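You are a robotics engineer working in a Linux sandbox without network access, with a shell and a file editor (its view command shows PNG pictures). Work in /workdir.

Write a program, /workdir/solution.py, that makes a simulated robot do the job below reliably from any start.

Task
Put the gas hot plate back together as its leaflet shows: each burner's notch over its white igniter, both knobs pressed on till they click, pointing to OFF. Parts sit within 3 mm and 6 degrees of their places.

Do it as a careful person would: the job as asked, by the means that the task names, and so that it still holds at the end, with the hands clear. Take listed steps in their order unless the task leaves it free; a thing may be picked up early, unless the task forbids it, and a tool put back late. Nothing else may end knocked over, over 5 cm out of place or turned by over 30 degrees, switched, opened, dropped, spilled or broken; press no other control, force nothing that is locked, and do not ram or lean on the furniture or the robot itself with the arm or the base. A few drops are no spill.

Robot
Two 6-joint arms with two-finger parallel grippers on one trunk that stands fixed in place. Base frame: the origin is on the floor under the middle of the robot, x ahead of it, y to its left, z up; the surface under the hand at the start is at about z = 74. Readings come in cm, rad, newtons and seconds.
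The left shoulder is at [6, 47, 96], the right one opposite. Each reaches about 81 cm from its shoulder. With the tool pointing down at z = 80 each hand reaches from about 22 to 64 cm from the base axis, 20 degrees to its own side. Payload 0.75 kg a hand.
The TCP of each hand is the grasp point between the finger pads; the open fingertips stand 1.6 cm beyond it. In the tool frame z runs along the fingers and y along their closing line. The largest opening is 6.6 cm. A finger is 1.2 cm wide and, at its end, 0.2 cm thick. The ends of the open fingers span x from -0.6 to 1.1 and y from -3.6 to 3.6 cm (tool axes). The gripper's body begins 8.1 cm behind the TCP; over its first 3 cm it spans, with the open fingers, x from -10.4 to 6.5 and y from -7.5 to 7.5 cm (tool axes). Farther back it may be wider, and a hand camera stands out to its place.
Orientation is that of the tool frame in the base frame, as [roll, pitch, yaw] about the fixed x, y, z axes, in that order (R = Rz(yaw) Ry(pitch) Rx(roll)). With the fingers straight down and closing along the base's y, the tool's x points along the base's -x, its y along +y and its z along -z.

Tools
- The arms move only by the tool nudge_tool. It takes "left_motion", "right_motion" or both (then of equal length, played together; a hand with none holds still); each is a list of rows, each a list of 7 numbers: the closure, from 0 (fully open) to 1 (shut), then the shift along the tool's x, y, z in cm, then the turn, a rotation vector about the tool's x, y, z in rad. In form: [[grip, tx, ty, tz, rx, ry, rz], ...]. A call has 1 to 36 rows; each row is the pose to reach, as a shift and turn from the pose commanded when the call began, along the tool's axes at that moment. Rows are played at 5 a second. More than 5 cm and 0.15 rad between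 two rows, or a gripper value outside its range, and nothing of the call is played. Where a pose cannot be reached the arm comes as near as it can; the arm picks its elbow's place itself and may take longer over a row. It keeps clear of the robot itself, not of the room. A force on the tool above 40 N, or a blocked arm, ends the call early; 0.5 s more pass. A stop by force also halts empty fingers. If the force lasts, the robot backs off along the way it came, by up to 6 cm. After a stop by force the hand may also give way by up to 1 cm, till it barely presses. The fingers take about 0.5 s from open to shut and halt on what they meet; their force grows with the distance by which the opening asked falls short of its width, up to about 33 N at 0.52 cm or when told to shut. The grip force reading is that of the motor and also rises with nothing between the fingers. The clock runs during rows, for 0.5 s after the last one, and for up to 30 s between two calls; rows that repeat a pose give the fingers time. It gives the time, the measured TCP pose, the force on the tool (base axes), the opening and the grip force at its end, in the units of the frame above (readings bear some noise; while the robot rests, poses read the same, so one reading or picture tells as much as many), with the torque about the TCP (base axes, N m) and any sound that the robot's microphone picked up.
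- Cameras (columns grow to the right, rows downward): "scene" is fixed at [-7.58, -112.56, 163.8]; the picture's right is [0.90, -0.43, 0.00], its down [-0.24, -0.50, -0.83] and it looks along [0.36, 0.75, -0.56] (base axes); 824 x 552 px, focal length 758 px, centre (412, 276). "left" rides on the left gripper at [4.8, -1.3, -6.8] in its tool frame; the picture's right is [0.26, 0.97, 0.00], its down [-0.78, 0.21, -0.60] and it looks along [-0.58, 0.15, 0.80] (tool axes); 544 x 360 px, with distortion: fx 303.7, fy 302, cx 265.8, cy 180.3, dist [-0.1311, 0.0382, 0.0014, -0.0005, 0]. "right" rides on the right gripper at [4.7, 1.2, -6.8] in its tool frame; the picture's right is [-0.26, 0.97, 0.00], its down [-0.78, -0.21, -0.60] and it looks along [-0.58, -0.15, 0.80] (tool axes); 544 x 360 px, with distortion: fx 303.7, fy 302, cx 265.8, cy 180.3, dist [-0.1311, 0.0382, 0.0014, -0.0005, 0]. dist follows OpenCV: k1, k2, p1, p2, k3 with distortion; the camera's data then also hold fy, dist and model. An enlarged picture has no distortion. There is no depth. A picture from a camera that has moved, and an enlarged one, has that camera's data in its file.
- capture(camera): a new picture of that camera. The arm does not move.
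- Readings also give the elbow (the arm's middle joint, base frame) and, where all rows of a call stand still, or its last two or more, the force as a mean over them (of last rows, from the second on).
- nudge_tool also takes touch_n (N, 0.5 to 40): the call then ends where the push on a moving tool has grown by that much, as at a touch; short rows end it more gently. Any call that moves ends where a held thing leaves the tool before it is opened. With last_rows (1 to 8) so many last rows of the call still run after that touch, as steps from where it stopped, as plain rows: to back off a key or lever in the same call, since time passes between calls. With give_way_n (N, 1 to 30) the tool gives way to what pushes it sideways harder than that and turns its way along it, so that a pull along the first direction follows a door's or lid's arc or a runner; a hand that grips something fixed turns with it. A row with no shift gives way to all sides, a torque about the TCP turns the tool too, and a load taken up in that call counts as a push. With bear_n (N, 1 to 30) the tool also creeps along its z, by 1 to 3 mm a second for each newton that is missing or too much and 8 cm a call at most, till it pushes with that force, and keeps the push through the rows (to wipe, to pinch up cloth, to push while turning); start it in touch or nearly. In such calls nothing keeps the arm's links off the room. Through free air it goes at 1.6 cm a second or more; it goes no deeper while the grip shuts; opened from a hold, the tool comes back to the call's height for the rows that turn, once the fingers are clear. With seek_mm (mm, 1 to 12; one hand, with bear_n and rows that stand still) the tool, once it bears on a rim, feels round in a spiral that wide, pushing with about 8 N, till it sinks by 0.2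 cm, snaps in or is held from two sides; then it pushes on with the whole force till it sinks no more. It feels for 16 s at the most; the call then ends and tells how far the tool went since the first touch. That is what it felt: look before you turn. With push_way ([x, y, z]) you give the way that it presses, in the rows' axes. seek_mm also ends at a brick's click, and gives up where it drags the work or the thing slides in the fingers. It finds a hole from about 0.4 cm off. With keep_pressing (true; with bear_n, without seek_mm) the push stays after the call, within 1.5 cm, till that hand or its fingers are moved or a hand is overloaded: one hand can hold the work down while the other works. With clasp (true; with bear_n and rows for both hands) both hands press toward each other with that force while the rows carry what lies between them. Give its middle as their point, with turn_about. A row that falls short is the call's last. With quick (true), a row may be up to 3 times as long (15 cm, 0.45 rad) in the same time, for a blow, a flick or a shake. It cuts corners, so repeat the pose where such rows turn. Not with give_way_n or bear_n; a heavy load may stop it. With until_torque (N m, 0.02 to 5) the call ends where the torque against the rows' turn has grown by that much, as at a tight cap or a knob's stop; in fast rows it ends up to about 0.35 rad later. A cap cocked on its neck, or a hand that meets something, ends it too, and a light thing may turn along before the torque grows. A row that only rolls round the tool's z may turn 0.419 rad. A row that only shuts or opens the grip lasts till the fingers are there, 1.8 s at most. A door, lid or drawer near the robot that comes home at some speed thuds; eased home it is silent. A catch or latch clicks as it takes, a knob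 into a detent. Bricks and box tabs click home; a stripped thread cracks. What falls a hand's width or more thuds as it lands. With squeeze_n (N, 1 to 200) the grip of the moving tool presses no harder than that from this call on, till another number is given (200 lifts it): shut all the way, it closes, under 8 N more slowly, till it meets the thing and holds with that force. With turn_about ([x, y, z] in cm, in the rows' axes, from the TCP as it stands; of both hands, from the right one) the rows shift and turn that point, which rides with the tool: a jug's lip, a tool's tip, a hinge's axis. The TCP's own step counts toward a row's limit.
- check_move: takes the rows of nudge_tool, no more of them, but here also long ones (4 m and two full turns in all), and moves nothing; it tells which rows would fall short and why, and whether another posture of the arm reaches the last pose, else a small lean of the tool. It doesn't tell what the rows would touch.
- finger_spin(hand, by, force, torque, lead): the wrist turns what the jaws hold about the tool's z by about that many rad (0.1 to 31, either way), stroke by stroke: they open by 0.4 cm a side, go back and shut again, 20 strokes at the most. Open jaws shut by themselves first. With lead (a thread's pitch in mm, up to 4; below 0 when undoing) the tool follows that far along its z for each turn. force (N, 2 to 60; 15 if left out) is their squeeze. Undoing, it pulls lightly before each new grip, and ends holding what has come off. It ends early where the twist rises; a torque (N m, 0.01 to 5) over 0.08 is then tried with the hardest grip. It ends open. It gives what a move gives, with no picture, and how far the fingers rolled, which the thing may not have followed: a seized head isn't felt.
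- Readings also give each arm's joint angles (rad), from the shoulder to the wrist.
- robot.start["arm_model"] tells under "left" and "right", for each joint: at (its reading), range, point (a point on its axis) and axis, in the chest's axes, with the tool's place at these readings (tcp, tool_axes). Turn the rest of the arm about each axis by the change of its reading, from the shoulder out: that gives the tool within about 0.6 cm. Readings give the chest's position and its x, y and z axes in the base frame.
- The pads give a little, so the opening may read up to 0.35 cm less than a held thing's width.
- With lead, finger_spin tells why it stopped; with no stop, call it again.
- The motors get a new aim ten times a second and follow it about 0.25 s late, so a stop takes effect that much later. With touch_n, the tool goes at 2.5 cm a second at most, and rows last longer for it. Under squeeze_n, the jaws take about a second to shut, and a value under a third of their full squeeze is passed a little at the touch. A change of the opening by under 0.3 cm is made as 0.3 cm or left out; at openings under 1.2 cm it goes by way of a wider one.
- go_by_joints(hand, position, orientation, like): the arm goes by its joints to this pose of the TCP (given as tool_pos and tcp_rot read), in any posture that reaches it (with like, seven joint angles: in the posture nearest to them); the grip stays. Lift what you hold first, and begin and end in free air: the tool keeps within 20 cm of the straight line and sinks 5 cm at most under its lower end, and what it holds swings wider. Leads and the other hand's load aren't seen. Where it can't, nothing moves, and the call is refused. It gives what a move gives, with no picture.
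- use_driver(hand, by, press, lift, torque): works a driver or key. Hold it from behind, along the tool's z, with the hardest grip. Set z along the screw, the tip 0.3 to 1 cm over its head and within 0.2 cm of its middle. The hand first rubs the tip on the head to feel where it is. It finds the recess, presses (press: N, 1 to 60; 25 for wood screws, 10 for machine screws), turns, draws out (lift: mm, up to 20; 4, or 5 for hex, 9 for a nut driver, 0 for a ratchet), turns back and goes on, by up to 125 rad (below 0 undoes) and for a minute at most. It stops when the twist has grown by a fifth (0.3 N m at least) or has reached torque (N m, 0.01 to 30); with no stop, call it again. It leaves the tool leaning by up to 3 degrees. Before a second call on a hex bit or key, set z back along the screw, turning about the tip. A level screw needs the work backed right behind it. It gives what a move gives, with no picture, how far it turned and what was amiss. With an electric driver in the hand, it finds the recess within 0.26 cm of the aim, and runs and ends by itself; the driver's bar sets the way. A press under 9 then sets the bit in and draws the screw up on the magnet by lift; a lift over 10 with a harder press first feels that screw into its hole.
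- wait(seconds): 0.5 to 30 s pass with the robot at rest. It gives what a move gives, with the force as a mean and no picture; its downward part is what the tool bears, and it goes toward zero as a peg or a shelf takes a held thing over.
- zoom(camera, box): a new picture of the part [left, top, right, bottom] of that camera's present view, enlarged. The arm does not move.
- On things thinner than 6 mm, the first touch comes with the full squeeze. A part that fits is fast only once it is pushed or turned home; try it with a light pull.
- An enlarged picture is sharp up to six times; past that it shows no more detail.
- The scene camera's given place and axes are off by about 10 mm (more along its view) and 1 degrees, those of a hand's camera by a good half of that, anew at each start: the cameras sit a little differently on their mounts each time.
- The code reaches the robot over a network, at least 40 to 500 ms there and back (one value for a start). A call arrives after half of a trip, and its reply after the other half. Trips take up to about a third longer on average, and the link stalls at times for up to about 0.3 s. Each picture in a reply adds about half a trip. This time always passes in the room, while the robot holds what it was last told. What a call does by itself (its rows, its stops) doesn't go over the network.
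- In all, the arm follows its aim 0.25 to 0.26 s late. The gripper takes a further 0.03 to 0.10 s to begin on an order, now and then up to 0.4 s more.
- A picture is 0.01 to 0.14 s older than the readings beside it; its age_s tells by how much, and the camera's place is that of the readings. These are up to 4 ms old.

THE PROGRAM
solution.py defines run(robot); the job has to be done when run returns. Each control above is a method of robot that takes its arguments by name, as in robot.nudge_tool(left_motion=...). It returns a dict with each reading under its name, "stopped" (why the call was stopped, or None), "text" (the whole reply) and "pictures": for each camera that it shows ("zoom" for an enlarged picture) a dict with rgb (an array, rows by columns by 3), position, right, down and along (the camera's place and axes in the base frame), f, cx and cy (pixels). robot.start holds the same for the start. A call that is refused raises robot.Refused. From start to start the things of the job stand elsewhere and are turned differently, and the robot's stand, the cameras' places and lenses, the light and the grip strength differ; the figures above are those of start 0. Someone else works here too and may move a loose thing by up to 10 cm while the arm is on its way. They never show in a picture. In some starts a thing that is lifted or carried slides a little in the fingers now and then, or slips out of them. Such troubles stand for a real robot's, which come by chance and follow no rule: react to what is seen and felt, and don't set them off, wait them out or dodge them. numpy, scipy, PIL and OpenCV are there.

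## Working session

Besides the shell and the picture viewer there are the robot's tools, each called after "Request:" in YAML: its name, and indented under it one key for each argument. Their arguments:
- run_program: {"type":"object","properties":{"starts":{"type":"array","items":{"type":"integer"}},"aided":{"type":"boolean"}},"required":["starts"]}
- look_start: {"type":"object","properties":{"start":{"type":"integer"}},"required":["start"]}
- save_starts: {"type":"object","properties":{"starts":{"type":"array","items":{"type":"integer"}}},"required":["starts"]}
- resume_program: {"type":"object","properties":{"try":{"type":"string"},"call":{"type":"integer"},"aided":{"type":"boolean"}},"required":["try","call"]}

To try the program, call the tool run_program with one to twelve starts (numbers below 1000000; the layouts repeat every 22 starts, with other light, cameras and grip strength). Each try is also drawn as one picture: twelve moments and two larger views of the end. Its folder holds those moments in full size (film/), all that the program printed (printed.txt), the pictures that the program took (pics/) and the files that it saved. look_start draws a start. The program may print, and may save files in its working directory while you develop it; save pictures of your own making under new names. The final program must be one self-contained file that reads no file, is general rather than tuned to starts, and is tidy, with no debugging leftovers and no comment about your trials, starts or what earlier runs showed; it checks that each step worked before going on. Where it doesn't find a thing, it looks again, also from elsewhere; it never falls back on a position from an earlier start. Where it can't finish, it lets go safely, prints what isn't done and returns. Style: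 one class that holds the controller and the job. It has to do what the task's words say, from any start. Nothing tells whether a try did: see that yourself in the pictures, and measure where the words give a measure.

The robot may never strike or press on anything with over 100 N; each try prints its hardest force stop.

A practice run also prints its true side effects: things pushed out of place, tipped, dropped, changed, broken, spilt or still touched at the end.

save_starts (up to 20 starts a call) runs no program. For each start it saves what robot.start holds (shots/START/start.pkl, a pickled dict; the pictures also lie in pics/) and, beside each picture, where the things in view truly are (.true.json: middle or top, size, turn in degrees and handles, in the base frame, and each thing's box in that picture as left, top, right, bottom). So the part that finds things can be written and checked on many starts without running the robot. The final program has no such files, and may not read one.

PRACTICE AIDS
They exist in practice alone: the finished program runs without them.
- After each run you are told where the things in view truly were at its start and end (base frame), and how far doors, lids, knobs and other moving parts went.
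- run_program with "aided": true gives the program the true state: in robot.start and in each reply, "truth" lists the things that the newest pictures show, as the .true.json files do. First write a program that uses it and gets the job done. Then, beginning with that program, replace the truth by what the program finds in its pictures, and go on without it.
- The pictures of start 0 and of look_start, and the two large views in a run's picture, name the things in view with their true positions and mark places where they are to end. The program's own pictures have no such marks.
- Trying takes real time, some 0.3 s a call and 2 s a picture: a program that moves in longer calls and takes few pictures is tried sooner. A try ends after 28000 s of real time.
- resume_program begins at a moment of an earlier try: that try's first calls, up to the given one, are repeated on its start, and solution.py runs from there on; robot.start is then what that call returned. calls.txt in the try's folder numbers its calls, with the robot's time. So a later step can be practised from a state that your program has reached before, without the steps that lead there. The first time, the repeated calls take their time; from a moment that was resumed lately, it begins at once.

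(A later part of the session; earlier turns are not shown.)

```bash
cd /workdir; cat src/c_vision.py src/d_maps.py
```

```text
# ---------------------------------------------------------------- pictures

def project(lens, points):
    """Pixels of points given in the camera's frame."""
    x, y = np.moveaxis(points[..., :2] / np.maximum(points[..., 2:], 0.1), -1, 0)
    k1, k2, p1, p2, _ = lens.distortion
    r2 = np.minimum(x * x + y * y, 3)
    radial = 1 + k1 * r2 + k2 * r2 * r2
    return np.stack([x * radial + 2 * p1 * x * y + p2 * (r2 + 2 * x * x),
                     y * radial + p1 * (r2 + 2 * y * y) + 2 * p2 * x * y], -1) * lens.focal + lens.centre


def rays_through(lens, pixels):
    """Directions of pixels, in the camera's frame."""
    flat = ((pixels - lens.centre) / lens.focal).reshape(-1, 1, 2)
    flat = cv2.undistortPoints(flat, np.eye(3), lens.distortion)[:, 0]
    return np.c_[flat, np.ones(len(flat))]


def sample(image, pixels):
    pixels = pixels.astype(np.float32)
    return cv2.remap(image, pixels[..., 0], pixels[..., 1], cv2.INTER_LINEAR, borderMode=cv2.BORDER_REPLICATE)


def pixels_of(view, points):
    return project(view.lens, apply(inv(view.pose), points))


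def in_sight(view, points):
    """Whether points fall into the picture and not onto the robot's own fingers."""
    local = apply(inv(view.pose), points)
    column, row = np.moveaxis(np.round(project(view.lens, local)).astype(int), -1, 0)
    rows, columns = view.free.shape
    return view.free[np.clip(row, 0, rows - 1), np.clip(column, 0, columns - 1)] & (local[..., Z] > 2)


def free_of_fingers(size, lens, mount, opening):
    """Mask of the pixels that the fingers leave free, without the picture's border."""
    mask = np.pad(np.zeros((size[0] - 2, size[1] - 2), np.uint8), 1, constant_values=1)
    window = np.float32([[-1.2, -0.8], [1.2, -0.8], [1.2, 0.8], [-1.2, 0.8]])
    for sign in (1, -1):
        root = np.c_[tuple(grid([-2, 2.3], sign * (opening / 2 + np.array([1.1, 8])), [-3.4, -5.5]))]
        for points in (finger_points(opening, sign, [0, 7]), root):
            points = apply(inv(mount), points)
            hull = cv2.convexHull(np.float32(points[:, :2] / np.maximum(points[:, 2:], 0.2)))
            area, corners = cv2.intersectConvexConvex(hull, window)
            if area > 0:
                border = np.linspace(corners[:, 0], np.roll(corners[:, 0], -1, 0), 12, axis=1).reshape(-1, 2)
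                cv2.fillPoly(mask, [np.int32(np.round(project(lens, np.c_[border, np.ones(len(border))])))], 1)
    return cv2.dilate(mask, np.ones((9, 9), np.uint8)) == 0


def outline(shape, pose, view, others):
    """The shape's edge points that show in the view, with their normals and colour contrasts."""
    eye = (inv(pose) @ view.pose)[:3, 3]
    x, y, _, radius, low, high, _, _, rounding = shape.tubes[shape.tubes[:, 5] - shape.tubes[:, 4] > 0.3].T
    bearing = np.arctan2(eye[Y] - y, eye[X] - x)
    spread = np.arccos(np.minimum(radius / np.hypot(eye[X] - x, eye[Y] - y), 1))
    flanks = [np.c_[x + radius * np.cos(angle), y + radius * np.sin(angle), low + (high - low) * share,
                    np.tile([0, 0, 1], (len(x), 1)), rounding]
              for angle in (bearing + spread, bearing - spread) for share in (0.2, 0.4, 0.6, 0.8)]
    edges = np.vstack([shape.edges, *flanks])
    edges = edges[in_sight(view, apply(pose, edges[:, :3]))]
    points, normals = edges[:, :3], unit(np.cross(edges[:, 3:6], edges[:, :3] - eye))
    rays = np.vstack([points + 0.02 * normals, points - 0.02 * normals]) - eye
    depth, material = cast(shape, eye, rays)
    for other, other_pose in others:
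        other_depth, other_material = cast(other.hull, (inv(other_pose) @ view.pose)[:3, 3],
                                           rays @ (inv(other_pose) @ pose)[:3, :3].T)
        depth, material = np.minimum(depth, other_depth), np.where(other_depth < depth, other_material, material)
    depth, material = depth.reshape(2, -1), material.reshape(2, -1)
    mix = CONTRAST[material[0], material[1]]
    seen = mix.any(1) & (np.abs(depth.min(0) - 1) * norm(points - eye, axis=1) < 0.25)
    outward = normals * np.where(depth[0] > depth[1], 1, -1)[:, None]
    points = points + outward * edges[:, 6:]
    rays = (points + 0.02 * outward - eye)[seen]
    seen[seen] = (1 - cast(shape.hull, eye, rays)[0]) * norm(rays, axis=1) < 0.25 + 1.5 * edges[seen, 6]
    return Record(points=points[seen], normals=normals[seen], mix=mix[seen])


def edge_pixels(lens, pose, edges):
    """For a pose in the camera's frame: the edges' pixels and normals, and their slopes by that pose."""
    points, normals = apply(pose, edges.points), edges.normals @ pose[:3, :3].T
    pixels = project(lens, points)
    across = unit(project(lens, points + 0.01 * np.cross(normals, unit(points))) - pixels)[:, ::-1] * [-1, 1]
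    across *= np.sign(((project(lens, points + 0.01 * normals) - pixels) * across).sum(1))[:, None]
    slopes = np.stack([((project(lens, points + 1e-3 * pose[:3, axis]) - pixels) * across).sum(1) / 1e-3
                       for axis in (X, Y, Z)], 1)
    return pixels, across, np.c_[slopes, np.cross(edges.points, slopes)]


def find_edges(image, pixels, across, mix, reach):
    """Offset and strength of the likeliest edge across each pixel, within the reach."""
    steps = np.arange(-reach - 3, reach + 3.01, 0.5)
    lines = pixels[:, None] + steps[:, None] * across[:, None]
    colours = sum(sample(image, lines + k * across[:, None, ::-1] * [-1, 1]) for k in (-1, 0, 1)) / 3
    rise = 2 * gaussian_filter1d(np.einsum("nsc,nc->ns", colours, mix), 1.4, axis=1, order=1)
    before, here, after, steps = rise[:, 5:-7], rise[:, 6:-6], rise[:, 7:-5], steps[6:-6]
    merit = np.where((here > before) & (here >= after) & (here > 2), np.minimum(here, 25 + 0.2 * here), 0)
    best = np.arange(len(pixels)), (merit * np.exp(-(steps / reach) ** 2)).argmax(1)
    fine = (before - after)[best] / np.minimum((before - 2 * here + after)[best], -1e-6)
    return steps[best[1]] + 0.25 * np.clip(fine, -1, 1), np.where(merit[best] > 0, here[best], 0)


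def fit_edges(edges_in, pose, views, doubt, reaches, roughness=0.0):
    """Moves a pose until its edges lie on those in the views.

    doubt holds the standard deviations of the pose at the outset, reaches the search widths (cm)
    of the rounds. The result's score is the share of the edge points that were found.
    """
    prior, guess = np.diag(1 / np.square(doubt)), pose
    for number, reach in enumerate(reaches):
        if number % 2 == 0:
            outlines = [(view, edges_in(view, pose)) for view in views]
        rows = []
        for view, edges in outlines:
            if len(edges.points):
                local = inv(view.pose) @ pose
                scale = view.lens.focal[0] / np.median(apply(local, edges.points)[:, Z])
                width = np.clip((reach + roughness) * scale, 2, 40)
                pixels, across, slopes = edge_pixels(view.lens, local, edges)
                offset, strength = find_edges(view.image, pixels, across, edges.mix, width)
                rows.append(np.c_[slopes, offset, strength, np.tile([width, scale], (len(offset), 1))])
        if sum(map(len, rows)) < 12:
            return Record(pose=guess, score=0.0, count=0, total=0, certainty=0 * prior)
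        slopes, (offset, strength, width, scale) = np.vstack(rows)[:, :6], np.vstack(rows)[:, 6:].T
        step, home = np.zeros(6), to_vector(inv(pose) @ guess)
        for narrowing in 0.7 ** np.arange(6):
            spread = np.maximum(0.4 * width * narrowing, np.maximum(0.35, (0.015 + 1.5 * roughness) * scale))
            weight = 0.15 * np.minimum(strength / 15, 1) / (spread + (offset - slopes @ step) ** 2 / spread) ** 2
            certainty = (slopes.T * weight) @ slopes
            step = np.linalg.solve(certainty + prior, (slopes.T * weight) @ offset + prior @ home)
        pose = pose @ from_vector(step)
    found = (np.abs(offset - slopes @ step) < np.maximum(0.9, (0.045 + roughness) * scale)) & (strength > 3)
    return Record(pose=pose, score=found.mean(), count=found.sum(), total=len(found), certainty=certainty)


WIDE, NARROW = (0.8, 0.6, 0.4, 0.25, 0.15, 0.1, 0.08, 0.08), (0.3, 0.2, 0.12, 0.08, 0.08, 0.08)


def fit(shape, pose, views, doubt, reaches=NARROW, others=(), pivot=np.eye(4)):
    """Fits a shape among others; the doubt holds at the pivot, a frame fixed to the shape."""
    def edges_in(view, at):
        edges = outline(shape, at @ inv(pivot), view, others)
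        return Record(points=apply(inv(pivot), edges.points), normals=edges.normals @ pivot[:3, :3], mix=edges.mix)

    found = fit_edges(edges_in, pose @ pivot, views, doubt, reaches, shape.roughness)
    found.pose = found.pose @ inv(pivot)
    return found


def slide_onto_edges(shape, pose, view, reach):
    """The pose swung about the camera, by up to reach pixels, to where its outline matches best."""
    edges = outline(shape, pose, view, ())
    if len(edges.points) < 12:
        return pose
    pixels, across, _ = edge_pixels(view.lens, inv(view.pose) @ pose, edges)
    blurred = cv2.GaussianBlur(view.image, (0, 0), 2)
    slopes = np.dstack([cv2.Sobel(blurred, -1, 1, 0), cv2.Sobel(blurred, -1, 0, 1)]) / 8 * view.free[..., None]
    slopes = np.pad(slopes, ((reach + 40,) * 2, (reach + 40,) * 2, (0, 0)))
    some = slice(None, None, len(pixels) // 250 + 1)
    mixes = np.c_[edges.mix * across[:, :1], edges.mix * across[:, 1:]][some]
    middle, span, tries = pixels.mean(0), 2 * reach + 1, []
    for angle in (0, -0.035, 0.035):
        corners = np.round((pixels[some] - middle) @ turn(Z, angle)[:2, :2].T + middle).astype(int) + 40
        match = sum(np.clip(slopes[y:y + span:2, x:x + span:2] @ mix, 0, 5) for (x, y), mix in zip(corners, mixes))
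        row, column = np.unravel_index(match.argmax(), match.shape)
        tries.append((match.max(), angle, 2 * column - reach, 2 * row - reach))
    _, angle, *moved = max(tries)
    old, new = unit(rays_through(view.lens, np.array([middle, middle + moved])))
    swing = from_vector([0, 0, 0, *angle * new]) @ from_vector([0, 0, 0, *np.cross(old, new)])
    return view.pose @ swing @ inv(view.pose) @ pose


def fit_mount(side, lens, image):
    """The camera's pose on the hand, from a picture of its own wide open fingers."""
    mount, lines = MOUNT[side], []
    for sign in (1, -1):
        tip, back = finger_points(FULL_OPENING - 0.017, sign, [0, 1]).reshape(2, 4, 3)
        for start, run, count in ((tip[0], tip[2] - tip[0], 10), (tip[1], 2.6 * (back[1] - tip[1]), 16),
                                  (tip[2], 3.6 * (back[2] - tip[2]), 16), (tip[0], tip[1] - tip[0], 2)):
            points = start + np.linspace(0, 1, count + 2)[1:-1, None] * run
            normals = unit(np.cross(run, points - mount[:3, 3]))
            outward = np.sign(((points - [0.2, sign * (FULL_OPENING / 2 + 0.3), 0]) * normals).sum(1))
            lines.append(np.c_[points, normals * outward[:, None]])
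    lines = np.vstack(lines)
    edges = Record(points=lines[:, :3], normals=lines[:, 3:], mix=np.tile([0.45, 0.35, 0.2], (len(lines), 1)))
    _, across, _ = edge_pixels(lens, inv(mount), edges)
    light = cv2.GaussianBlur(np.log(image @ np.float32(edges.mix[0]) + 10), (0, 0), 2)
    slopes = np.dstack([cv2.Sobel(light, -1, 1, 0), cv2.Sobel(light, -1, 0, 1)]) / 8
    moves = np.c_[tuple(grid(np.linspace(-1.4, 1.4, 36), np.linspace(-1.4, 1.4, 36), np.linspace(-1.8, 1.8, 25)))]
    pixels = project(lens, apply(inv(mount), edges.points) - moves[:, None])
    match = np.clip((sample(slopes, pixels) * across).sum(-1), -0.02, 0.06).sum(1)
    view = Record(image=image, lens=lens, pose=mount @ shift(*moves[match.argmax()]))
    hand = fit_edges(lambda *_: edges, np.eye(4), [view], [0.4] * 3 + [0.007] * 3, (0.2, 0.15, 0.1, 0.06, 0.06))
    return inv(hand.pose) @ view.pose, hand.score


def face_mark(kind, pose, views, span=np.pi):
    """A knob's or burner's pose, turned within the span so that x points at its mark or notch: its last block."""
    angles = np.arange(-span, span, DEG / 2)
    inner, outer, _, half, z = kind.shape.blocks[-1, :5]
    along, across = np.linspace(inner + 0.12, outer - 0.3, 6), np.linspace(-0.7, 0.7, 6) * half
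    lines = [(np.c_[along, np.full(6, sign * half)], [0, sign * 0.06]) for sign in (1, -1)]
    lines.append((np.c_[np.full(6, inner), across], [-0.07, 0]))
    merit, lines_seen = 0, 0
    for line, step in lines:
        points = apply(pose @ turn(Z, angles), np.c_[np.vstack([line + step, line - step]), np.full(12, z)])
        total, seen = 0, 0
        for view in views:
            colours = np.log(sample(view.image, pixels_of(view, points)) + 20)
            visible = in_sight(view, points).reshape(-1, 2, 6, 1).all(1)
            change = (visible * (colours[:, :6] - colours[:, 6:])).sum(1) / np.maximum(visible.sum(1), 2)
            total, seen = total + np.sqrt(norm(change, axis=1)), seen + visible.any((1, 2))
        merit, lines_seen = merit + total / np.maximum(seen, 1), lines_seen + (seen > 0)
    merit = gaussian_filter1d(merit / np.maximum(lines_seen, 2), 2, mode="wrap")
    return pose @ turn(Z, angles[merit.argmax()])


# ---------------------------------------------------------------- maps of the table from above

CELL = 0.25
MAP_X, MAP_Y = np.meshgrid(np.arange(10, 100, CELL), np.arange(-80, 80, CELL), indexing="ij")
MAP_POINTS = np.dstack([MAP_X, MAP_Y, 0 * MAP_X])


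def cells_of(points):
    return (np.clip((points[..., X] - MAP_X[0, 0]) / CELL + 0.5, 0, MAP_X.shape[0] - 1).astype(int),
            np.clip((points[..., Y] - MAP_Y[0, 0]) / CELL + 0.5, 0, MAP_Y.shape[1] - 1).astype(int))


def distance_from(pose):
    return np.hypot(MAP_X - pose[X, 3], MAP_Y - pose[Y, 3])


def widen(heights, radius):
    size = 2 * round(radius / CELL) + 1
    return cv2.dilate(heights, cv2.getStructuringElement(cv2.MORPH_ELLIPSE, (size, size)))


def beyond_board(board, points):
    """How far points lie outside the board's edge; below zero on it."""
    return (np.abs(apply(inv(board), points)[..., :2]) - BOARD_HALF).max(-1)


def from_above(view, height, plate=None):
    """The picture laid on the map at that height, and where it shows anything that the plate doesn't hide."""
    points = np.dstack(np.broadcast_arrays(MAP_X, MAP_Y, height))
    seen = in_sight(view, points)
    if plate is not None:
        eye = (inv(plate) @ view.pose)[:3, 3]
        seen[seen] = cast(PLATE_BODY, eye, apply(inv(plate), points[seen]) - eye)[0] > 0.99
    return sample(view.image, pixels_of(view, points)), seen


def on_table(board, points):
    """Whether points lie behind the table's front edge, which runs along the board's."""
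    return apply(inv(board), points)[..., X] > -BOARD_HALF[X] - TABLE_BEFORE_BOARD


def mosaic(views, height, plate, board=None):
    """Map of the logarithms of red, green and blue, each place mostly from the nearest view; nan where none shows it.

    Given the board, what has the dark floor behind it is left out.
    """
    total, weights = np.zeros(MAP_X.shape + (3,)), np.zeros(MAP_X.shape + (1,))
    for view in views:
        colours, seen = from_above(view, height, plate)
        if board is not None:
            eye = view.pose[:3, 3]
            onward = np.broadcast_to((eye[Z] - TABLE_Z) / (eye[Z] - height), MAP_X.shape)
            seen &= on_table(board, eye + onward[..., None] * (MAP_POINTS - eye))
        weight = (seen * np.exp(-(distance_from(view.pose) / 11) ** 2))[..., None]
        total, weights = total + weight * np.log(colours + 8), weights + weight
    return total / np.where(weights > 1e-9, weights, np.nan)


def heights_of(shape, pose, radius):
    """Map of the height of a shape's upper side; zero beside it."""
    near = distance_from(pose) < radius
    eye = pose[:3, 3] + [0, 0, 1000]
    rays = np.c_[MAP_X[near], MAP_Y[near], np.full(near.sum(), pose[Z, 3])] - eye
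    depth, _ = cast(shape.hull, apply(inv(pose), eye[None])[0], rays @ pose[:3, :3])
    heights = np.zeros(MAP_X.shape, np.float32)
    heights[near] = np.maximum(eye[Z] - 1000 * depth, 0)
    return heights


def best_matches(evidence, shape, material, yaws, least, area=True):
    """Poses in the area at which the evidence for a shape's material stands out from what is beside it, best first."""
    radius = np.ceil(norm(shape.edges[:, :2], axis=1).max() + 2)
    steps = np.arange(-radius, radius + CELL / 2, CELL)
    rays = np.c_[tuple(grid(steps, steps, [-1000]))]
    known, evidence = np.float32(np.isfinite(evidence)), np.float32(np.nan_to_num(evidence))

    def mean_over(patch):
        share = cv2.filter2D(known, -1, patch / patch.sum())
        return cv2.filter2D(evidence, -1, patch / patch.sum()) / np.where(share > 0.4, share, np.nan)

    merit, best_yaw = np.zeros(MAP_X.shape), np.zeros(MAP_X.shape)
    for yaw in yaws:
        inside = cast(shape, np.array([0, 0, 1000]), rays @ turn(Z, yaw)[:3, :3])[1] == material
        inside = np.float32(inside).reshape(len(steps), -1)
        match = mean_over(inside) - mean_over(widen(inside, 1.5) - widen(inside, 0.25))
        merit, best_yaw = np.fmax(merit, match), np.where(match > merit, yaw, best_yaw)
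    peaks = zip(*np.nonzero(area & (merit > least) & (merit == cv2.dilate(merit, np.ones((13, 13))))))
    return [shift(MAP_X[cell], MAP_Y[cell], 0) @ turn(Z, best_yaw[cell])
            for cell in sorted(peaks, key=lambda cell: -merit[cell])]


def find_plate(view, top, riders=()):
    """The best fit of the plate in one view, given roughly the height of its top and the shapes that ride on it."""
    colours, seen = from_above(view, top)
    red, green, blue = np.moveaxis(colours + 1, -1, 0)
    evidence = seen * np.where((red > 1.3 * green) & (red > 1.15 * blue) & (green < 1.25 * blue), 1, -1)
    fits = [Record(score=0, count=0)]
    for spot in best_matches(evidence, PLATE_BODY, RED, DEG * np.arange(0, 180, 4), 0.05)[:3]:
        for flip, rise in zip(*grid([0, np.pi], [0, -1.5, 1.5])):
            pose = slide_onto_edges(PLATE, shift(0, 0, top + rise) @ spot @ turn(Z, flip), view, 40)
            for reaches in ((1.5, 1.2, *WIDE), WIDE)[:1 + bool(riders)]:
                others = [(shape, pose @ place) for shape, place in riders]
                fits.append(fit(PLATE, pose, [view], [3, 3, 3, 0.1, 0.1, 0.2], reaches, others))
                pose = fits[-1].pose
        if any(result.score > 0.7 and result.count > 200 for result in fits):
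            break
    return max(fits, key=lambda result: result.score * result.count)


def warmth_of(colours, plate):
    """Map of how much more red than blue the colours are, counted from the wood around the plate."""
    warmth, distance = colours[..., 0] - colours[..., 2], distance_from(plate)
    around = warmth[(distance > 20) & (distance < 32) & (np.abs(MAP_X - plate[X, 3] + 6) < 14)]
    return warmth - np.median(around[np.isfinite(around)])


def find_board(views, plate):
    """The pose of the wooden board, by its warm colour against the table's; None if it doesn't show."""
    level = plate[Z, 3] - PLATE_HEIGHT
    evidence = np.nan_to_num(np.clip(warmth_of(mosaic(views, level, plate), plate), -0.5, 0))
    spots = best_matches(evidence, BOARD, WOOD, DEG * np.arange(-8, 9, 1), 0.05, distance_from(plate) < 20)
    return shift(0, 0, level) @ spots[0] if spots else None


def likely_spots(kind, colours, plate, area):
    """Where in the area a mosaic's colours suggest a part of this kind."""
    if kind.material == STEEL:
        evidence, least = -np.minimum(np.abs(warmth_of(colours, plate) + 0.45), 0.4), 0.09
    elif kind.material == BRASS:
        evidence, least = colours[..., 1] - colours[..., 2], 0.3
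    else:
        evidence, least = -colours.max(-1), 0.4
    yaws = DEG * np.arange(0, 90, 4) if kind is GRATE else [0]
    return best_matches(evidence, kind.shape, kind.material, yaws, least, area)


def lying_poses(kind, spot):
    """How a part may lie at a spot: level, over an edge or fallen over; each with the score that spares trying it."""
    centre = shift(0, 0, kind.height / 2)
    over_edge = min(1.2 * BOARD_THICKNESS / kind.radius, 0.6)
    yaws = np.arange(8) * np.pi / 4 if kind is KNOB else [yaw_of(spot)]
    for tipping, bar in ((0, 0.9), (over_edge, 0.8), (1.25 if kind is KNOB else over_edge + 0.25, 0.6)):
        for way, yaw in product(np.arange(6 if tipping else 1) * np.pi / 3, yaws):
            turned = turn(Z, way) @ turn(Y, tipping) @ turn(Z, yaw - way)
            yield shift(*(spot @ centre)[:3, 3]) @ turned @ inv(centre), bar


def recognise(kind, spot, height_doubt, views, others):
    """The best fit, in any one view, of a part that lies about at a spot."""
    rim = apply(spot, ring(kind.radius, kind.height / 2, 12))
    views = sorted(views, key=lambda view: norm((view.pose - spot)[:3, 3]) - 30 * in_sight(view, rim).mean())
    views = [view for view in views[:2] if in_sight(view, rim).mean() > 0.5]
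    best = Record(score=0)
    for (pose, bar), view in product(lying_poses(kind, spot), views):
        if best.score < bar:
            found = fit(kind.shape, pose, [view], [1, 1, height_doubt, 0.1, 0.1, 0.3], WIDE, others)
            if kind.material == BRASS and found.score > 0.3:
                pose = face_mark(kind, found.pose, [view])
                found = fit(kind.shape, pose, [view], [0.3, 0.3, 0.2, 0.05, 0.05, 0.1], NARROW, others)
            found.score *= min(found.count / 40, 1) * (1 - 0.05 * tilt_of(pose))
            best = max(best, found, key=lambda result: result.score)
    return best
```

```bash
cd /workdir; sed -n 292,303p src/e_job.py; cat tr.sh lg.sh mkres.py ed.py; ./tr.sh runs/041_start19 runs/041_start17 runs/041_start10 | cut -c1-220 | head -80
```

```text
            heights[(distance_from(self.plate @ seat.pose) < 3.1) & (heights < self.plate[Z, 3] + 2.2)] = self.plate[Z, 3]
        return widen(heights, 0.25), widen(heights, 1.25)

    def tool_costs(self, arm, tools, opening, room, overload=0.0):
        """Cost of tool poses by posture and by the room for the hand; infinite where they won't do."""
        joints = self.solve(arm, tools)
        costs = strain(joints) + np.where(too_far_to_lift(joints), overload, 0)
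        good = np.isfinite(costs)
        costs[good] += 0.5 * strain(self.solve(arm, shift(0, 0, 3) @ tools[good]))
        hull, margins = hand_hull(arm.side, opening)
        extra = []
        for some in np.array_split(tools[good], good.sum() // 3000 + 1):
#!/bin/bash
for d in "$@"; do echo -n "$(basename $d): "; grep -E "^==|TROUBLE|SURVEY|NOT IN|not seated|STOP|FOLLOW" $d/log.txt 2>/dev/null | awk '/^==/{n++; next} /SURVEY/{printf "S%d ", n; next} /STOP/{printf "!%d ", n; next} /NOT IN/{printf "N%d ", n; next} /not seated/{printf "r%d ", n; next} {sub(/ *TROUBLE /,""); sub(/the /,""); printf "[%d %s] ", n, substr($0,1,40)}'; echo; done | cut -c1-600
#!/bin/bash
# lg.sh run step [exclude] [lines]: compact log of the n-th step (1-based)
awk -v s=$2 '/^==/{n++} n==s' runs/$1/log.txt | grep -v "${3:-plate view}" | sed 's/ err \[.*//; s/; the commanded pose is now the measured one//; s/(the readings are from after the stop)//; s/the force on the tool passed its limit at//; s/\[ */[/g' | awk '{$1=$1};1' | cut -c1-130 | sed -n "${4:-1,400}p" | paste -sd'|'
"""mkres.py run_dir step [extra.py] -> solution.py that resumes at that step (practice only)"""
exec(open('harness.py').read())
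exec(open('lib.py').read().split('from mont import mont')[1])
import os
run,step=sys.argv[1],int(sys.argv[2])
lines=open(run+'/log.txt').read().split('\n')
heads=[i for i,l in enumerate(lines) if l.startswith('==')]
t=float(lines[heads[step]].split()[-1])
call=[int(l.split()[0]) for l in open(run+'/calls.txt') if l.strip() and float(l.split()[1])<=t+0.01][-1]
num=lambda s:[np.array(x.split(),float) for x in re.findall(r'\[([-\d. e]+)\]',s)]
i=max(i for i,l in enumerate(lines) if l.startswith('calibrated'))
plate=shift(*num(lines[i])[0])@turn(Z,float(lines[i].split(']')[1].split()[0])*DEG)
cal=[num(lines[i+k]) for k in (1,2)]
mounts={}
for f in sorted(glob.glob(run+'/fit*.pkl')):
    for v in pickle.load(open(f,'rb'))['views']: mounts[int(v['mount'][1,3]>0)]=v['mount']
    if len(mounts)==2: break
d=load_survey(run+'/survey1.pkl'); board=find_board(d.views,d.plate)
parts=[]
for l in lines[:heads[step]]:
    m=re.match(r'\s+found (.*) \d\.\d\d \[(.*)\] tilt (\S+) yaw (\S+)',l)
    if m:
        if sum(p[0]==m[1] for p in parts)>=sum(k.name==m[1] for k,_ in STEPS): continue
        parts.append((m[1],(shift(*map(float,m[2].split()))@turn(Z,float(m[4])*DEG)).tolist()))
code=f'''

def run(robot):
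    np.set_printoptions(precision=3, suppress=True, linewidth=170)
    job = HotPlateJob(robot)
    kinds = {{k.name: k for k in KINDS}}
    def calibrate():
        job.plate, job.board = np.array({plate.tolist()}), np.array({board.tolist()})
        for arm, (o, b), m in zip(job.arms, {[[c.tolist() for c in a] for a in cal]}, {[mounts[0].tolist(),mounts[1].tolist()]}):
            arm.offsets, arm.base, arm.mount = np.array(o) * DEG, np.array(b), np.array(m)
            job.look(arm)
        done = [s.kind for s in job.seats[:{step}]]
        job.parts = [Record(kind=kinds[n], pose=np.array(p), clicked=True) for n, p in {parts}]
        for seat in job.seats[:{step}]:
            free = [p for p in job.parts if p.kind is seat.kind and all(o.part is not p for o in job.seats)]
            if not free:
                free = [Record(kind=seat.kind, pose=np.eye(4), clicked=True)]; job.parts += free
            seat.part = min(free, key=lambda p: norm((p.pose - job.plate @ seat.pose)[:3, 3]))
            seat.part.pose, seat.done = job.plate @ seat.pose, True
    calibrate()
    job.calibrate = job.take_stock = lambda: None
    install = job.install
    job.install = lambda seat: seat.done or install(seat)
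'''
code+=open(sys.argv[3]).read() if len(sys.argv)>3 else ''
code+='    job.run()\n'
open('solution.py','w').write(''.join(open(f).read() for f in sorted(glob.glob('src/[a-e]_*.py')))+code)
print('resume',os.path.basename(run),'call',call)
def sub(path, old, new, count=1):
    s = open(path).read()
    assert s.count(old) >= 1, (path, old)
    if count == 1: assert s.count(old) == 1, (path, old, s.count(old))
    open(path, 'w').write(s.replace(old, new))
def cut(path, start, end, new):
    s = open(path).read()
    a = s.index(start); b = s.index(end, a) if end else len(s)
    open(path, 'w').write(s[:a] + new + s[b:])
A, B, C, D, E = 'src/a_geometry.py', 'src/b_shapes.py', 'src/c_vision.py', 'src/d_maps.py', 'src/e_job.py'
041_start19: S0 r2 !12 [12 right arm stopped: stopped in row 30 (ri] S12 S12 S12 r12 r12 r12 r12 r12 r12 r12 r12 
041_start17: S0 N1 !1 N1 [1 knob does not go into its place] N2 r5 !11 [11 left arm stopped: stopped in row 8 (left] S11 !16 !16 !16 !16 !16 !16 !16 !16 !16 !16 !16 !16 [16 right arm is blocked] 
041_start10: S0 r2 N2 N2 [2 knob does not go into its place] !14 [14 right arm stopped: stopped in row 9 (rig] S14 
```

```bash
cd /workdir; ./lg.sh 041_start19 12 "plate view\|settle\|lower\|plate 0\|plate 1" 1,75
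```

```text
== small cap -9.5 1527.2|[fit80] small cap 0.78 153 n2 [34.29 0.26 75.24] tilt 2.3 yaw -0.1|[fit81] small cap 0.64 126 n1 [34.28 0.21 75.34] tilt 0.0 yaw -0.1|plan cost 3.8 right w4.6 lean 25 None [5.3 3.8]|[fit82] small cap 1.00 93 n1 [34.25 0.26 75.47] tilt 0.0 yaw -0.1|[fit83] small cap 1.00 93 n1 [34.24 0.27 75.47] tilt 0.0 yaw -0.1|[fit84] small cap 1.00 93 n1 [34.24 0.25 75.48] tilt 0.0 yaw -0.1|at grasp [0.015 -0.103 -0.037 -0.001 0. 0. ]|width 4.45|[fit85] small cap 0.96 75 n1 [34.18 0.49 78.14] tilt 0.1 yaw 0.4|held width 4.44 [-0.213 0. 0.388 -0.003 -0. -0.001]|place tip 3 [0.73 0.86 0.99 0.15 0.79 2.79]|STOP stopped in row 30 (right hand): the held thing left the tool [0.97 0.56 1.33 -0.15 0.66 -0.53] [3.7, 7.0, 2.1] fly travel|TROUBLE the right arm stopped: stopped in row 30 (right hand): the held thing left the tool|[fit86] small cap 0.01 7 n14 [43.19 2.21 90. ] tilt 53.7 yaw -127.3|SURVEY 2 2|SURVEY 3 12|closer look small cap [48.5 3. 80.985]|SURVEY 4 1|found small cap 0.80 [49.5 1.9 81. ] tilt 34 yaw 1|[fit87] small cap 0.73 136 n8 [49.52 2.2 81.87] tilt 34.5 yaw 3.4|[fit88] small cap 0.74 138 n1 [49.52 2.2 81.87] tilt 34.5 yaw 3.4|plan cost 7.7 left w4.6 lean 25 None [7.7 9. ]|[fit89] small cap 0.76 62 n3 [49.45 2.23 81.85] tilt 34.5 yaw 3.4|[fit90] small cap 0.80 66 n1 [49.44 2.21 81.89] tilt 34.5 yaw 3.4|[fit91] small cap 0.80 66 n1 [49.44 2.22 81.87] tilt 34.5 yaw 3.4|at grasp [0.271 0.301 0.14 -0.005 0.01 -0.001]|width 4.45|[fit92] small cap 0.99 70 n1 [49.56 2.26 84.47] tilt 34.7 yaw 2.9|held width 4.45 [-0.493 0.005 -0.162 0.007 -0.013 0.003]|place tip 6 [0.75 0.99 0.77 0.16 0.88 2.88]|[fit93] small cap 1.00 74 n1 [53.98 -2.08 86.65] tilt 5.7 yaw 134.3|held width 4.45 [-0.486 0.008 -0.174 0.011 -0.01 0.005]|[fit94] small cap 0.99 73 n1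 [53.87 -2.18 84.01] tilt 5.3 yaw 134.2|held width 4.45 [-0.486 0.01 -0.174 0.013 -0.01 0.006]|[fit95] small cap 0.96 71 n1 [54.05 -2.28 84.66] tilt 6.1 yaw 134.4|held width 4.45 [-0.485 0.008 -0.173 0.011 -0.011 0.005]|[fit96] small cap 0.99 73 n1 [53.92 -2.18 84.18] tilt 5.6 yaw 134.3|held width 4.45 [-0.486 0.01 -0.175 0.013 -0.009 0.006]|[fit97] small cap 0.97 72 n1 [53.94 -2.34 84.59] tilt 6.3 yaw 134.2|held width 4.45 [-0.486 0.01 -0.173 0.013 -0.011 0.006]|[fit98] small cap 0.96 71 n1 [54.09 -2.17 84.63] tilt 6.1 yaw 134.6|held width 4.45 [-0.483 0.004 -0.174 0.009 -0.011 0.004]|[fit99] small cap 0.97 72 n1 [53.97 -2.22 84.38] tilt 5.8 yaw 134.3|held width 4.45 [-0.486 0.01 -0.175 0.013 -0.01 0.006]|[fit100] small cap 0.93 82 n1 [54.04 -2.39 83.23] tilt 0.2 yaw 134.2|seat error [0.15 -0.23 0.23] tilt 0.2 yaw 0.0|not seated yet|[fit101] small cap 0.90 162 n1 [54.05 -2.36 83.25] tilt 0.7 yaw 134.2|[fit102] small cap 0.90 165 n1 [54.04 -2.36 83.27] tilt 0.0 yaw 134.2|seat error [0.19 -0.21 0.21] tilt 0.0 yaw 0.0|plan cost 3.0 right w4.6 lean 34 None [4.2 3. ]|[fit103] small cap 1.00 88 n1 [54.05 -2.32 83.3 ] tilt 0.0 yaw 134.2|[fit104] small cap 0.98 86 n1 [54.06 -2.33 83.36] tilt 0.0 yaw 134.2|at grasp [-0.061 -0.213 0.015 0.004 -0.003 -0.003]|width 4.45|[fit105] small cap 0.91 67 n1 [53.89 -2.32 85.98] tilt 0.5 yaw 134.8|held width 4.45 [0.02 0.007 0.01 -0.001 0.001 -0.001]|place tip 0 [0.72 0.81 1.15 0.23 0.59 2.71]|[fit106] small cap 0.91 67 n1 [53.82 -2.29 86.5 ] tilt 0.4 yaw 134.3|held width 4.45 [0.019 0.007 0.01 -0.001 0.001 -0.001]|[fit107] small cap 0.97 72 n1 [53.79 -2.08 84.34] tilt 0.1 yaw 134.7|held width 4.45 [0.019 0.008 0.009 -0.001 0.002 -0.001]|[fit108] small cap 0.97 72 n1 [53.85 -2.17 84.31] tilt 0.2 yaw 134.4|held width 4.45 [0.019 0.008 0.01 -0.001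 0.002 -0. ]|[fit109] small cap 0.97 72 n1 [53.91 -2.11 84.36] tilt 0.1 yaw 134.4|held width 4.45 [0.018 0.008 0.01 -0.001 0.002 -0.001]|[fit110] small cap 0.94 84 n1 [54. -1.9 83.25] tilt 0.1 yaw 134.3|seat error [0.1 0.21 0.26] tilt 0.1 yaw 0.0|not seated yet|[fit111] small cap 0.95 173 n1 [53.99 -1.89 83.17] tilt 0.7 yaw 134.3|[fit112] small cap 0.93 172 n1 [53.98 -1.89 83.19] tilt 0.0 yaw 134.3|seat error [0.13 0.28 0.2 ] tilt 0.0 yaw 0.0|plan cost 3.2 right w4.6 lean 34 None [4.2 3.2]|[fit113] small cap 1.00 89 n1 [53.99 -1.9 83.27] tilt 0.0 yaw 134.3
```

```bash
cd /workdir; ./lg.sh 041_start17 16 "plate view" 1,40; echo; ./lg.sh 041_start17 1 "plate view\|plate 0" 1,90
```

```text
== small cap -9.5 2256.9|[fit148] small cap 0.64 118 n8 [57.56 -0.83 83.12] tilt 0.5 yaw 29.4|[fit149] small cap 0.65 120 n1 [57.57 -0.84 83.1 ] tilt 0.0 yaw 29.4|plate 0.35 51 [0.034 -0.06 0.018 -0. 0. 0. ]|plate 0.35 51 [0.034 -0.059 0.019 -0. 0. 0. ]|[fit150] grate 0.85 531 n1 [57.49 -0.8 80.98] tilt 0.1 yaw -0.8|[fit151] grate 0.85 531 n1 [57.49 -0.81 80.98] tilt 0.0 yaw -0.8|plan cost -992.1 right w3.6 lean 43 [52.647 -25.815] [6.2 27.3 5.6 27. ]|[fit152] grate 0.87 233 n1 [57.55 -0.77 80.89] tilt 0.0 yaw -0.7|[fit153] grate 0.87 234 n1 [57.56 -0.74 80.91] tilt 0.1 yaw -0.7|settle 0 miss 0.40 h 0.19|[fit154] grate 0.87 236 n1 [57.56 -0.76 80.87] tilt 0.1 yaw -0.7|settle 1 miss 0.22 h -0.21|[fit155] grate 0.86 232 n1 [57.56 -0.77 80.9 ] tilt 0.0 yaw -0.7|settle 2 miss 0.16 h 0.08|lower 0.38 [0.03 0.03 0.5 ] [-0.2, 0.0, 5.3]|lower -0.0 [0. -0.01 0.23] [1.2, 3.1, 5.5]|lower -0.2 [-0.05 -0.06 -0.12] [3.0, 4.2, 4.1]|at grasp [-0.117 0.061 0.055 -0.005 0.005 -0.003]|width 3.56|[fit156] grate 0.85 196 n1 [57.53 -0.79 80.93] tilt 0.5 yaw -0.4|held width 3.56 [0.172 -0.01 -0.084 0.007 -0.01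 0.003]|STOP stopped in row 5 (right hand): 40 N [0.84 0.89 1.02 -0.77 0.81 -1.88] [-5.9, -5.9, -1.2] fly travel|STOP stopped in row 4 (right hand): 40 N [0.84 0.89 1.01 -0.77 0.82 -1.9 ] [2.5, 3.3, -1.7] fly travel|STOP stopped in row 4 (right hand): 40 N [0.84 0.89 1.03 -0.76 0.82 -1.89] [-4.0, -6.1, -2.6] fly travel|STOP stopped in row 4 (right hand): 40 N [0.84 0.89 1.03 -0.77 0.82 -1.89] [-4.7, -6.6, -1.5] fly travel|STOP stopped in row 4 (right hand): 40 N [0.84 0.89 1.02 -0.76 0.82 -1.89] [-4.7, -6.0, -2.1] fly travel|STOP stopped in row 4 (right hand): 40 N [0.84 0.89 1.02 -0.76 0.82 -1.89] [-1.2, -1.8, -1.5] fly travel|STOP stopped in row 4 (right hand): 40 N [0.84 0.89 1.02 -0.76 0.82 -1.89] [-2.4, -3.8, -1.6] fly travel|STOP stopped in row 3 (right hand): 40 N [0.84 0.88 1.04 -0.78 0.81 -1.87] [-2.4, -4.7, -3.2] fly travel|STOP stopped in row 5 (right hand): 40 N [0.84 0.88 1.04 -0.77 0.81 -1.88] [-2.9, -4.5, -2.6] fly travel|STOP stopped in row 4 (right hand): 40 N [0.84 0.88 1.04 -0.77 0.81 -1.88] [-3.9, -5.1, -1.8] fly travel|STOP stopped in row 4 (right hand): 40 N [0.84 0.88 1.03 -0.77 0.81 -1.88] [-3.7, -4.7, -2.4] fly travel|STOP stopped in row 5 (right hand): 40 N [0.84 0.88 1.03 -0.76 0.82 -1.9 ] [2.1, 2.1, -1.4] fly travel|TROUBLE the right arm is blocked|lower -1.81 [0.13 0.21 0.09] [2.7, 3.3, 2.0]|lower -2.01 [0.16 0.24 0.05] [3.0, 4.7, 2.8]|[fit157] small cap 0.97 174 n1 [57.52 -0.82 82.89] tilt 1.0 yaw 29.4|[fit158] small cap 0.95 173 n1 [57.5 -0.82 82.93] tilt 0.0 yaw 29.4|plate 0.62 79 [-0.004 -0.037 0.031 0. -0. 0. ]

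== knob 9.5 595.4|[fit1] knob 0.93 185 n1 [31.25 13.57 74.74] tilt 29.3 yaw 133.2|[fit2] knob 0.92 184 n1 [31.25 13.57 74.74] tilt 29.3 yaw 133.2|plan cost 1.8 left w1.2 lean 19 None [1.8 inf inf inf]|[fit3] knob 0.95 84 n1 [31.23 13.62 74.79] tilt 29.3 yaw 132.9|[fit4] knob 0.98 79 n1 [31.22 13.62 74.82] tilt 29.3 yaw 132.9|settle 0 miss 0.34 h 0.29|[fit5] knob 0.98 80 n1 [31.16 13.57 74.83] tilt 29.3 yaw 133.2|settle 1 miss 0.11 h -0.15|lower 0.33 [-0.34 0.35 0.11] [-5.4, 9.4, 5.1]|lower 0.13 [-0.2 0.36 -0.07] [-6.9, 8.7, 5.3]|at grasp [0.393 0.094 0.095 -0.003 0.012 0.003]|width 1.1|[fit6] knob 0.97 37 n1 [31.17 13.37 77.95] tilt 29.3 yaw 132.5|held width 1.1 [-0.392 0.013 -0.054 0.002 -0.01 0.007]|place tip 0 [0.69 0.47 1.69 -0.28 0.69 -2.28]|[fit7] knob 0.95 36 n1 [46.54 18.34 85.71] tilt 0.3 yaw -0.6|held width 1.1 [-0.385 0.008 -0.058 0.005 -0.007 0.007]|[fit8] knob 0.95 36 n1 [46.65 18.24 83.17] tilt 0.2 yaw -0.4|held width 1.1 [-0.385 0.008 -0.058 0.004 -0.006 0.006]|settle 0 miss 0.11 h 0.21|[fit9] knob 0.95 36 n1 [46.75 18.32 83.17] tilt 0.1 yaw -0.7|held width 1.1 [-0.386 0.009 -0.058 0.004 -0.007 0.005]|settle 1 miss 0.08 h 0.19|lower -0.09 [0.16 -0.19 0.9 ] [-0.6, 0.0, 16.1]|lower -0.87 [0.43 -0.19 0.74] [-3.2, 2.5, 18.7]|lower -0.91 [0.46 -0.18 0.72] [-2.7, 4.6, 19.3]|NOT IN|place tip 0 [0.69 0.47 1.69 -0.27 0.7 -2.29]|[fit10] knob 0.71 25 n4 [46.41 18.44 85.84] tilt 0.5 yaw -0.1|held width 1.1 [-0.456 0.011 -0.136 0.001 -0.014 -0.002]|[fit11] knob 0.69 25 n4 [46.74 18.25 83.28] tilt 0.2 yaw -0.6|held width 1.1 [-0.464 0.011 -0.128 0.002 -0.015 -0.002]|settle 0 miss 0.10 h 0.33|[fit12] knob 0.71 25 n4 [46.65 18.31 83.18] tilt 0.1 yaw 0.3|held width 1.1 [-0.463 0.026 -0.129 0.009 -0.017 -0.016]|settle 1 miss 0.07 h 0.21|lower -0.1 [0.19 -0.11 0.18] [3.0, -2.5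, 6.9]|lower -0.3 [0.19 -0.1 0.08] [3.6, -1.8, 9.0]|lower -0.5 [0.19 -0.09 0.03] [2.7, -1.6, 10.3]|press -0.8 [0.2 -0.08 -0.03] [-1.9, 0.8, 14.5]|press -1.1 [0.2 -0.07 -0.05] [-8.2, 5.1, 16.5]|press -1.4 [0.23 -0.07 -0.09] [-3.0, 1.6, 23.4]|press -1.7 [0.27 -0.07 -0.12] [-8.6, 4.5, 27.0]|press -2.0 [0.29 -0.07 -0.14] [-11.0, 7.7, 29.1]|press -2.3 [0.31 -0.08 -0.17] [-15.6, 11.7, 30.3]|press -2.6 [0.36 -0.1 -0.23] [-12.3, 9.9, 31.7]|STOP stopped in row 2 (left hand): 40 N [0.69 0.48 1.71 -0.32 0.64 -2.26] [-6.8, 5.3, 0.7] glide press|NOT IN|TROUBLE the knob does not go into its place|settle 0 miss 0.12 h 0.20|lower -0.08 [0. -0.05 -0.05] [-1.8, 2.6, 4.1]|[fit13] knob 0.97 185 n1 [39.09 13.94 75.17] tilt 0.1 yaw 58.3|[fit14] knob 0.97 183 n1 [39.09 13.94 75.17] tilt 0.0 yaw 58.3|plan cost 1.2 left w1.2 lean 13 None [1.2 inf inf inf]|[fit15] knob 0.99 83 n1 [39.14 13.96 75.19] tilt 0.0 yaw 58.1|[fit16] knob 0.94 82 n1 [39.16 13.98 75.2 ] tilt 0.0 yaw 58.1|settle 0 miss 0.23 h 0.29|[fit17] knob 0.93 87 n1 [39.15 13.98 75.23] tilt 0.0 yaw 58.0|settle 1 miss 0.04 h 0.00|lower 0.3 [-0.02 0.01 0.39] [2.6, -2.1, 4.9]|lower 0.03 [-0.06 0.04 0.06] [0.9, -1.1, 4.4]|at grasp [0.014 -0.077 -0.058 0.003 0.001 0.003]|width 1.1|[fit18] knob 0.98 55 n1 [39.22 14. 78.25] tilt 0.6 yaw 58.0|held width 1.1 [-0.052 0.014 0.052 -0.002 0.002 0.003]|place tip 0 [0.66 0.51 1.61 -0.14 0.82 -2.41]|[fit19] knob 0.89 51 n1 [46.52 18.21 85.62] tilt 0.2 yaw -0.8|held width 1.1 [-0.055 0.014 0.056 0. 0.001 0.006]|[fit20] knob 0.81 46 n1 [46.89 18.34 83.33] tilt 0.4 yaw -0.5|held width 1.1 [-0.057 0.015 0.064 0. 0.002 0.006]|settle 0 miss 0.19 h 0.38|[fit21] knob 0.75 43 n4 [46.73 18.32 83.03] tilt 0.3 yaw -0.7|held width 1.1 [-0.054 0.013 0.059 0.003 0.003 0.006]|settle 1 miss 0.05 h 0.05|lower 0.05 [0.01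 -0.07 0.1 ] [2.0, -0.4, 5.4]|lower -0.15 [0.04 -0.06 0.05] [0.4, -0.2, 9.9]|press -0.45 [0.07 -0.06 0.03] [-0.3, 0.0, 14.9]|press -0.75 [0.1 -0.07 -0. ] [0.0, 1.4, 19.2]|heard: snap|press -1.05 [0.06 -0.04 -0.09] [-1.7, 0.7, 22.5]|[fit22] knob 0.88 80 n1 [46.69 18.29 81.02] tilt 0.2 yaw -0.1|seat error [-0.01 -0.01 -0.04] tilt 0.1 yaw 0.7
```

```bash
cd /workdir; cat e6.py; cat e8.py; cat harness.py | head -40; python e6.py 2 runs/041_start17/fit148.pkl runs/041_start19/fit101.pkl
```

```text
from lib import *
import sys
ims=[]
for f in sys.argv[2:]:
    d=load_fit(f); v=d.views[-1]; pose=d.found.pose
    e=outline(d.kind.shape,pose,v,d.near)
    px,ac,_=edge_pixels(v.lens,inv(v.pose)@pose,e)
    sc=v.lens.focal[0]/np.median(apply(inv(v.pose)@pose,e.points)[:,2])
    off,st=find_edges(v.image,px,ac,e.mix,np.clip(.08*sc,2,40))
    ok=(np.abs(off)<max(.9,.045*sc))&(st>3)
    c=px.mean(0); r=max(np.abs(px-c).max()+12,40); S=480/(2*r)
    M=np.float32([[S,0,240-S*c[0]],[0,S,240-S*c[1]]])
    im=cv2.warpAffine((255*(v.image[...,::-1]/255.)**0.7).astype(np.uint8),M,(480,480),flags=cv2.INTER_CUBIC)
    for p,o in zip((px-c)*S+240,ok): cv2.circle(im,tuple(np.round(p*16).astype(int)),20,(0,255,0) if o else (0,0,255),-1,cv2.LINE_AA,4)
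    cv2.putText(im,f[-7:-4]+' %.2f'%ok.mean(),(4,18),0,.6,(255,255,0),2); ims.append(im)
n=int(sys.argv[1])
while len(ims)%n: ims.append(0*ims[0])
cv2.imwrite('v/a.png',np.vstack([np.hstack(ims[i:i+n]) for i in range(0,len(ims),n)]))
from lib import *
import sys
ims=[]
for f in sys.argv[2:]:
    d=load_fit(f); v=d.views[-1]; near=d.near[:-1]+[(d.kind.shape,d.found.pose)]
    r=fit(PLATE,d.near[-1][1],[v],[.1]*3+[.002]*3,NARROW,near); pose=r.pose
    e=outline(PLATE,pose,v,near)
    px,ac,_=edge_pixels(v.lens,inv(v.pose)@pose,e)
    sc=v.lens.focal[0]/np.median(apply(inv(v.pose)@pose,e.points)[:,2])
    off,st=find_edges(v.image,px,ac,e.mix,np.clip(.08*sc,2,40))
    ok=(np.abs(off)<max(.9,.045*sc))&(st>3)
    S=1.3
    im=cv2.resize((255*(v.image[...,::-1]/255.)**0.7).astype(np.uint8),None,fx=S,fy=S,interpolation=cv2.INTER_CUBIC)
    for p,o in zip((px+.5)*S-.5,ok): cv2.circle(im,tuple(np.round(p*16).astype(int)),24,(0,255,0) if o else (255,0,0),-1,cv2.LINE_AA,4)
    cv2.putText(im,f[-7:-4]+' %.2f'%r.score,(4,18),0,.6,(255,255,0),2); ims.append(im)
n=int(sys.argv[1])
while len(ims)%n: ims.append(0*ims[0])
cv2.imwrite('v/a.png',np.vstack([np.hstack(ims[i:i+n]) for i in range(0,len(ims),n)]))
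import glob,json,pickle,time,sys
exec(''.join(open(f).read() for f in sorted(glob.glob('/workdir/src/[a-e]_*.py'))))
np.set_printoptions(precision=2,suppress=True,linewidth=170)
NAMES={"burner knob": (KNOB, 90), "drip pan": (PAN, 0), "large burner": (LARGE_BURNER, -90), "small burner": (SMALL_BURNER, -90), "large burner cap": (LARGE_CAP, 0), "small burner cap": (SMALL_CAP, 0), "burner grate": (GRATE, 0)}
def truth_of(s):
    T={}
    for f in glob.glob(f'shots/{s}/pics/*.true.json'):
        for t in json.load(open(f))['things']: T[(t['name'],tuple(t['centre']))]=t
    return list(T.values())
def true_pose(t):
    kind,d=NAMES[t['name']]
    tilt = t["tilt"] * DEG * (1 if kind is GRATE else -1)
    return kind, shift(*t["centre"]) @ turn(Y, tilt) @ turn(Z, (t["yaw"] + d) * DEG) @ shift(0, 0, -kind.height / 2)
def make(s):
    job=HotPlateJob(Record(start=pickle.load(open(f'shots/{s}/start.pkl','rb'))))
    for t in truth_of(s):
        if t['name']=='gas hot plate':
            job.plate=shift(t['centre'][0],t['centre'][1],80.8)@turn(Z,(t['yaw']+90)*DEG)
        elif t['name'] in NAMES:
            kind,pose=true_pose(t)
            job.parts.append(Record(kind=kind,pose=pose,clicked=False))
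    job.board=job.board_under_plate()
    return job
```

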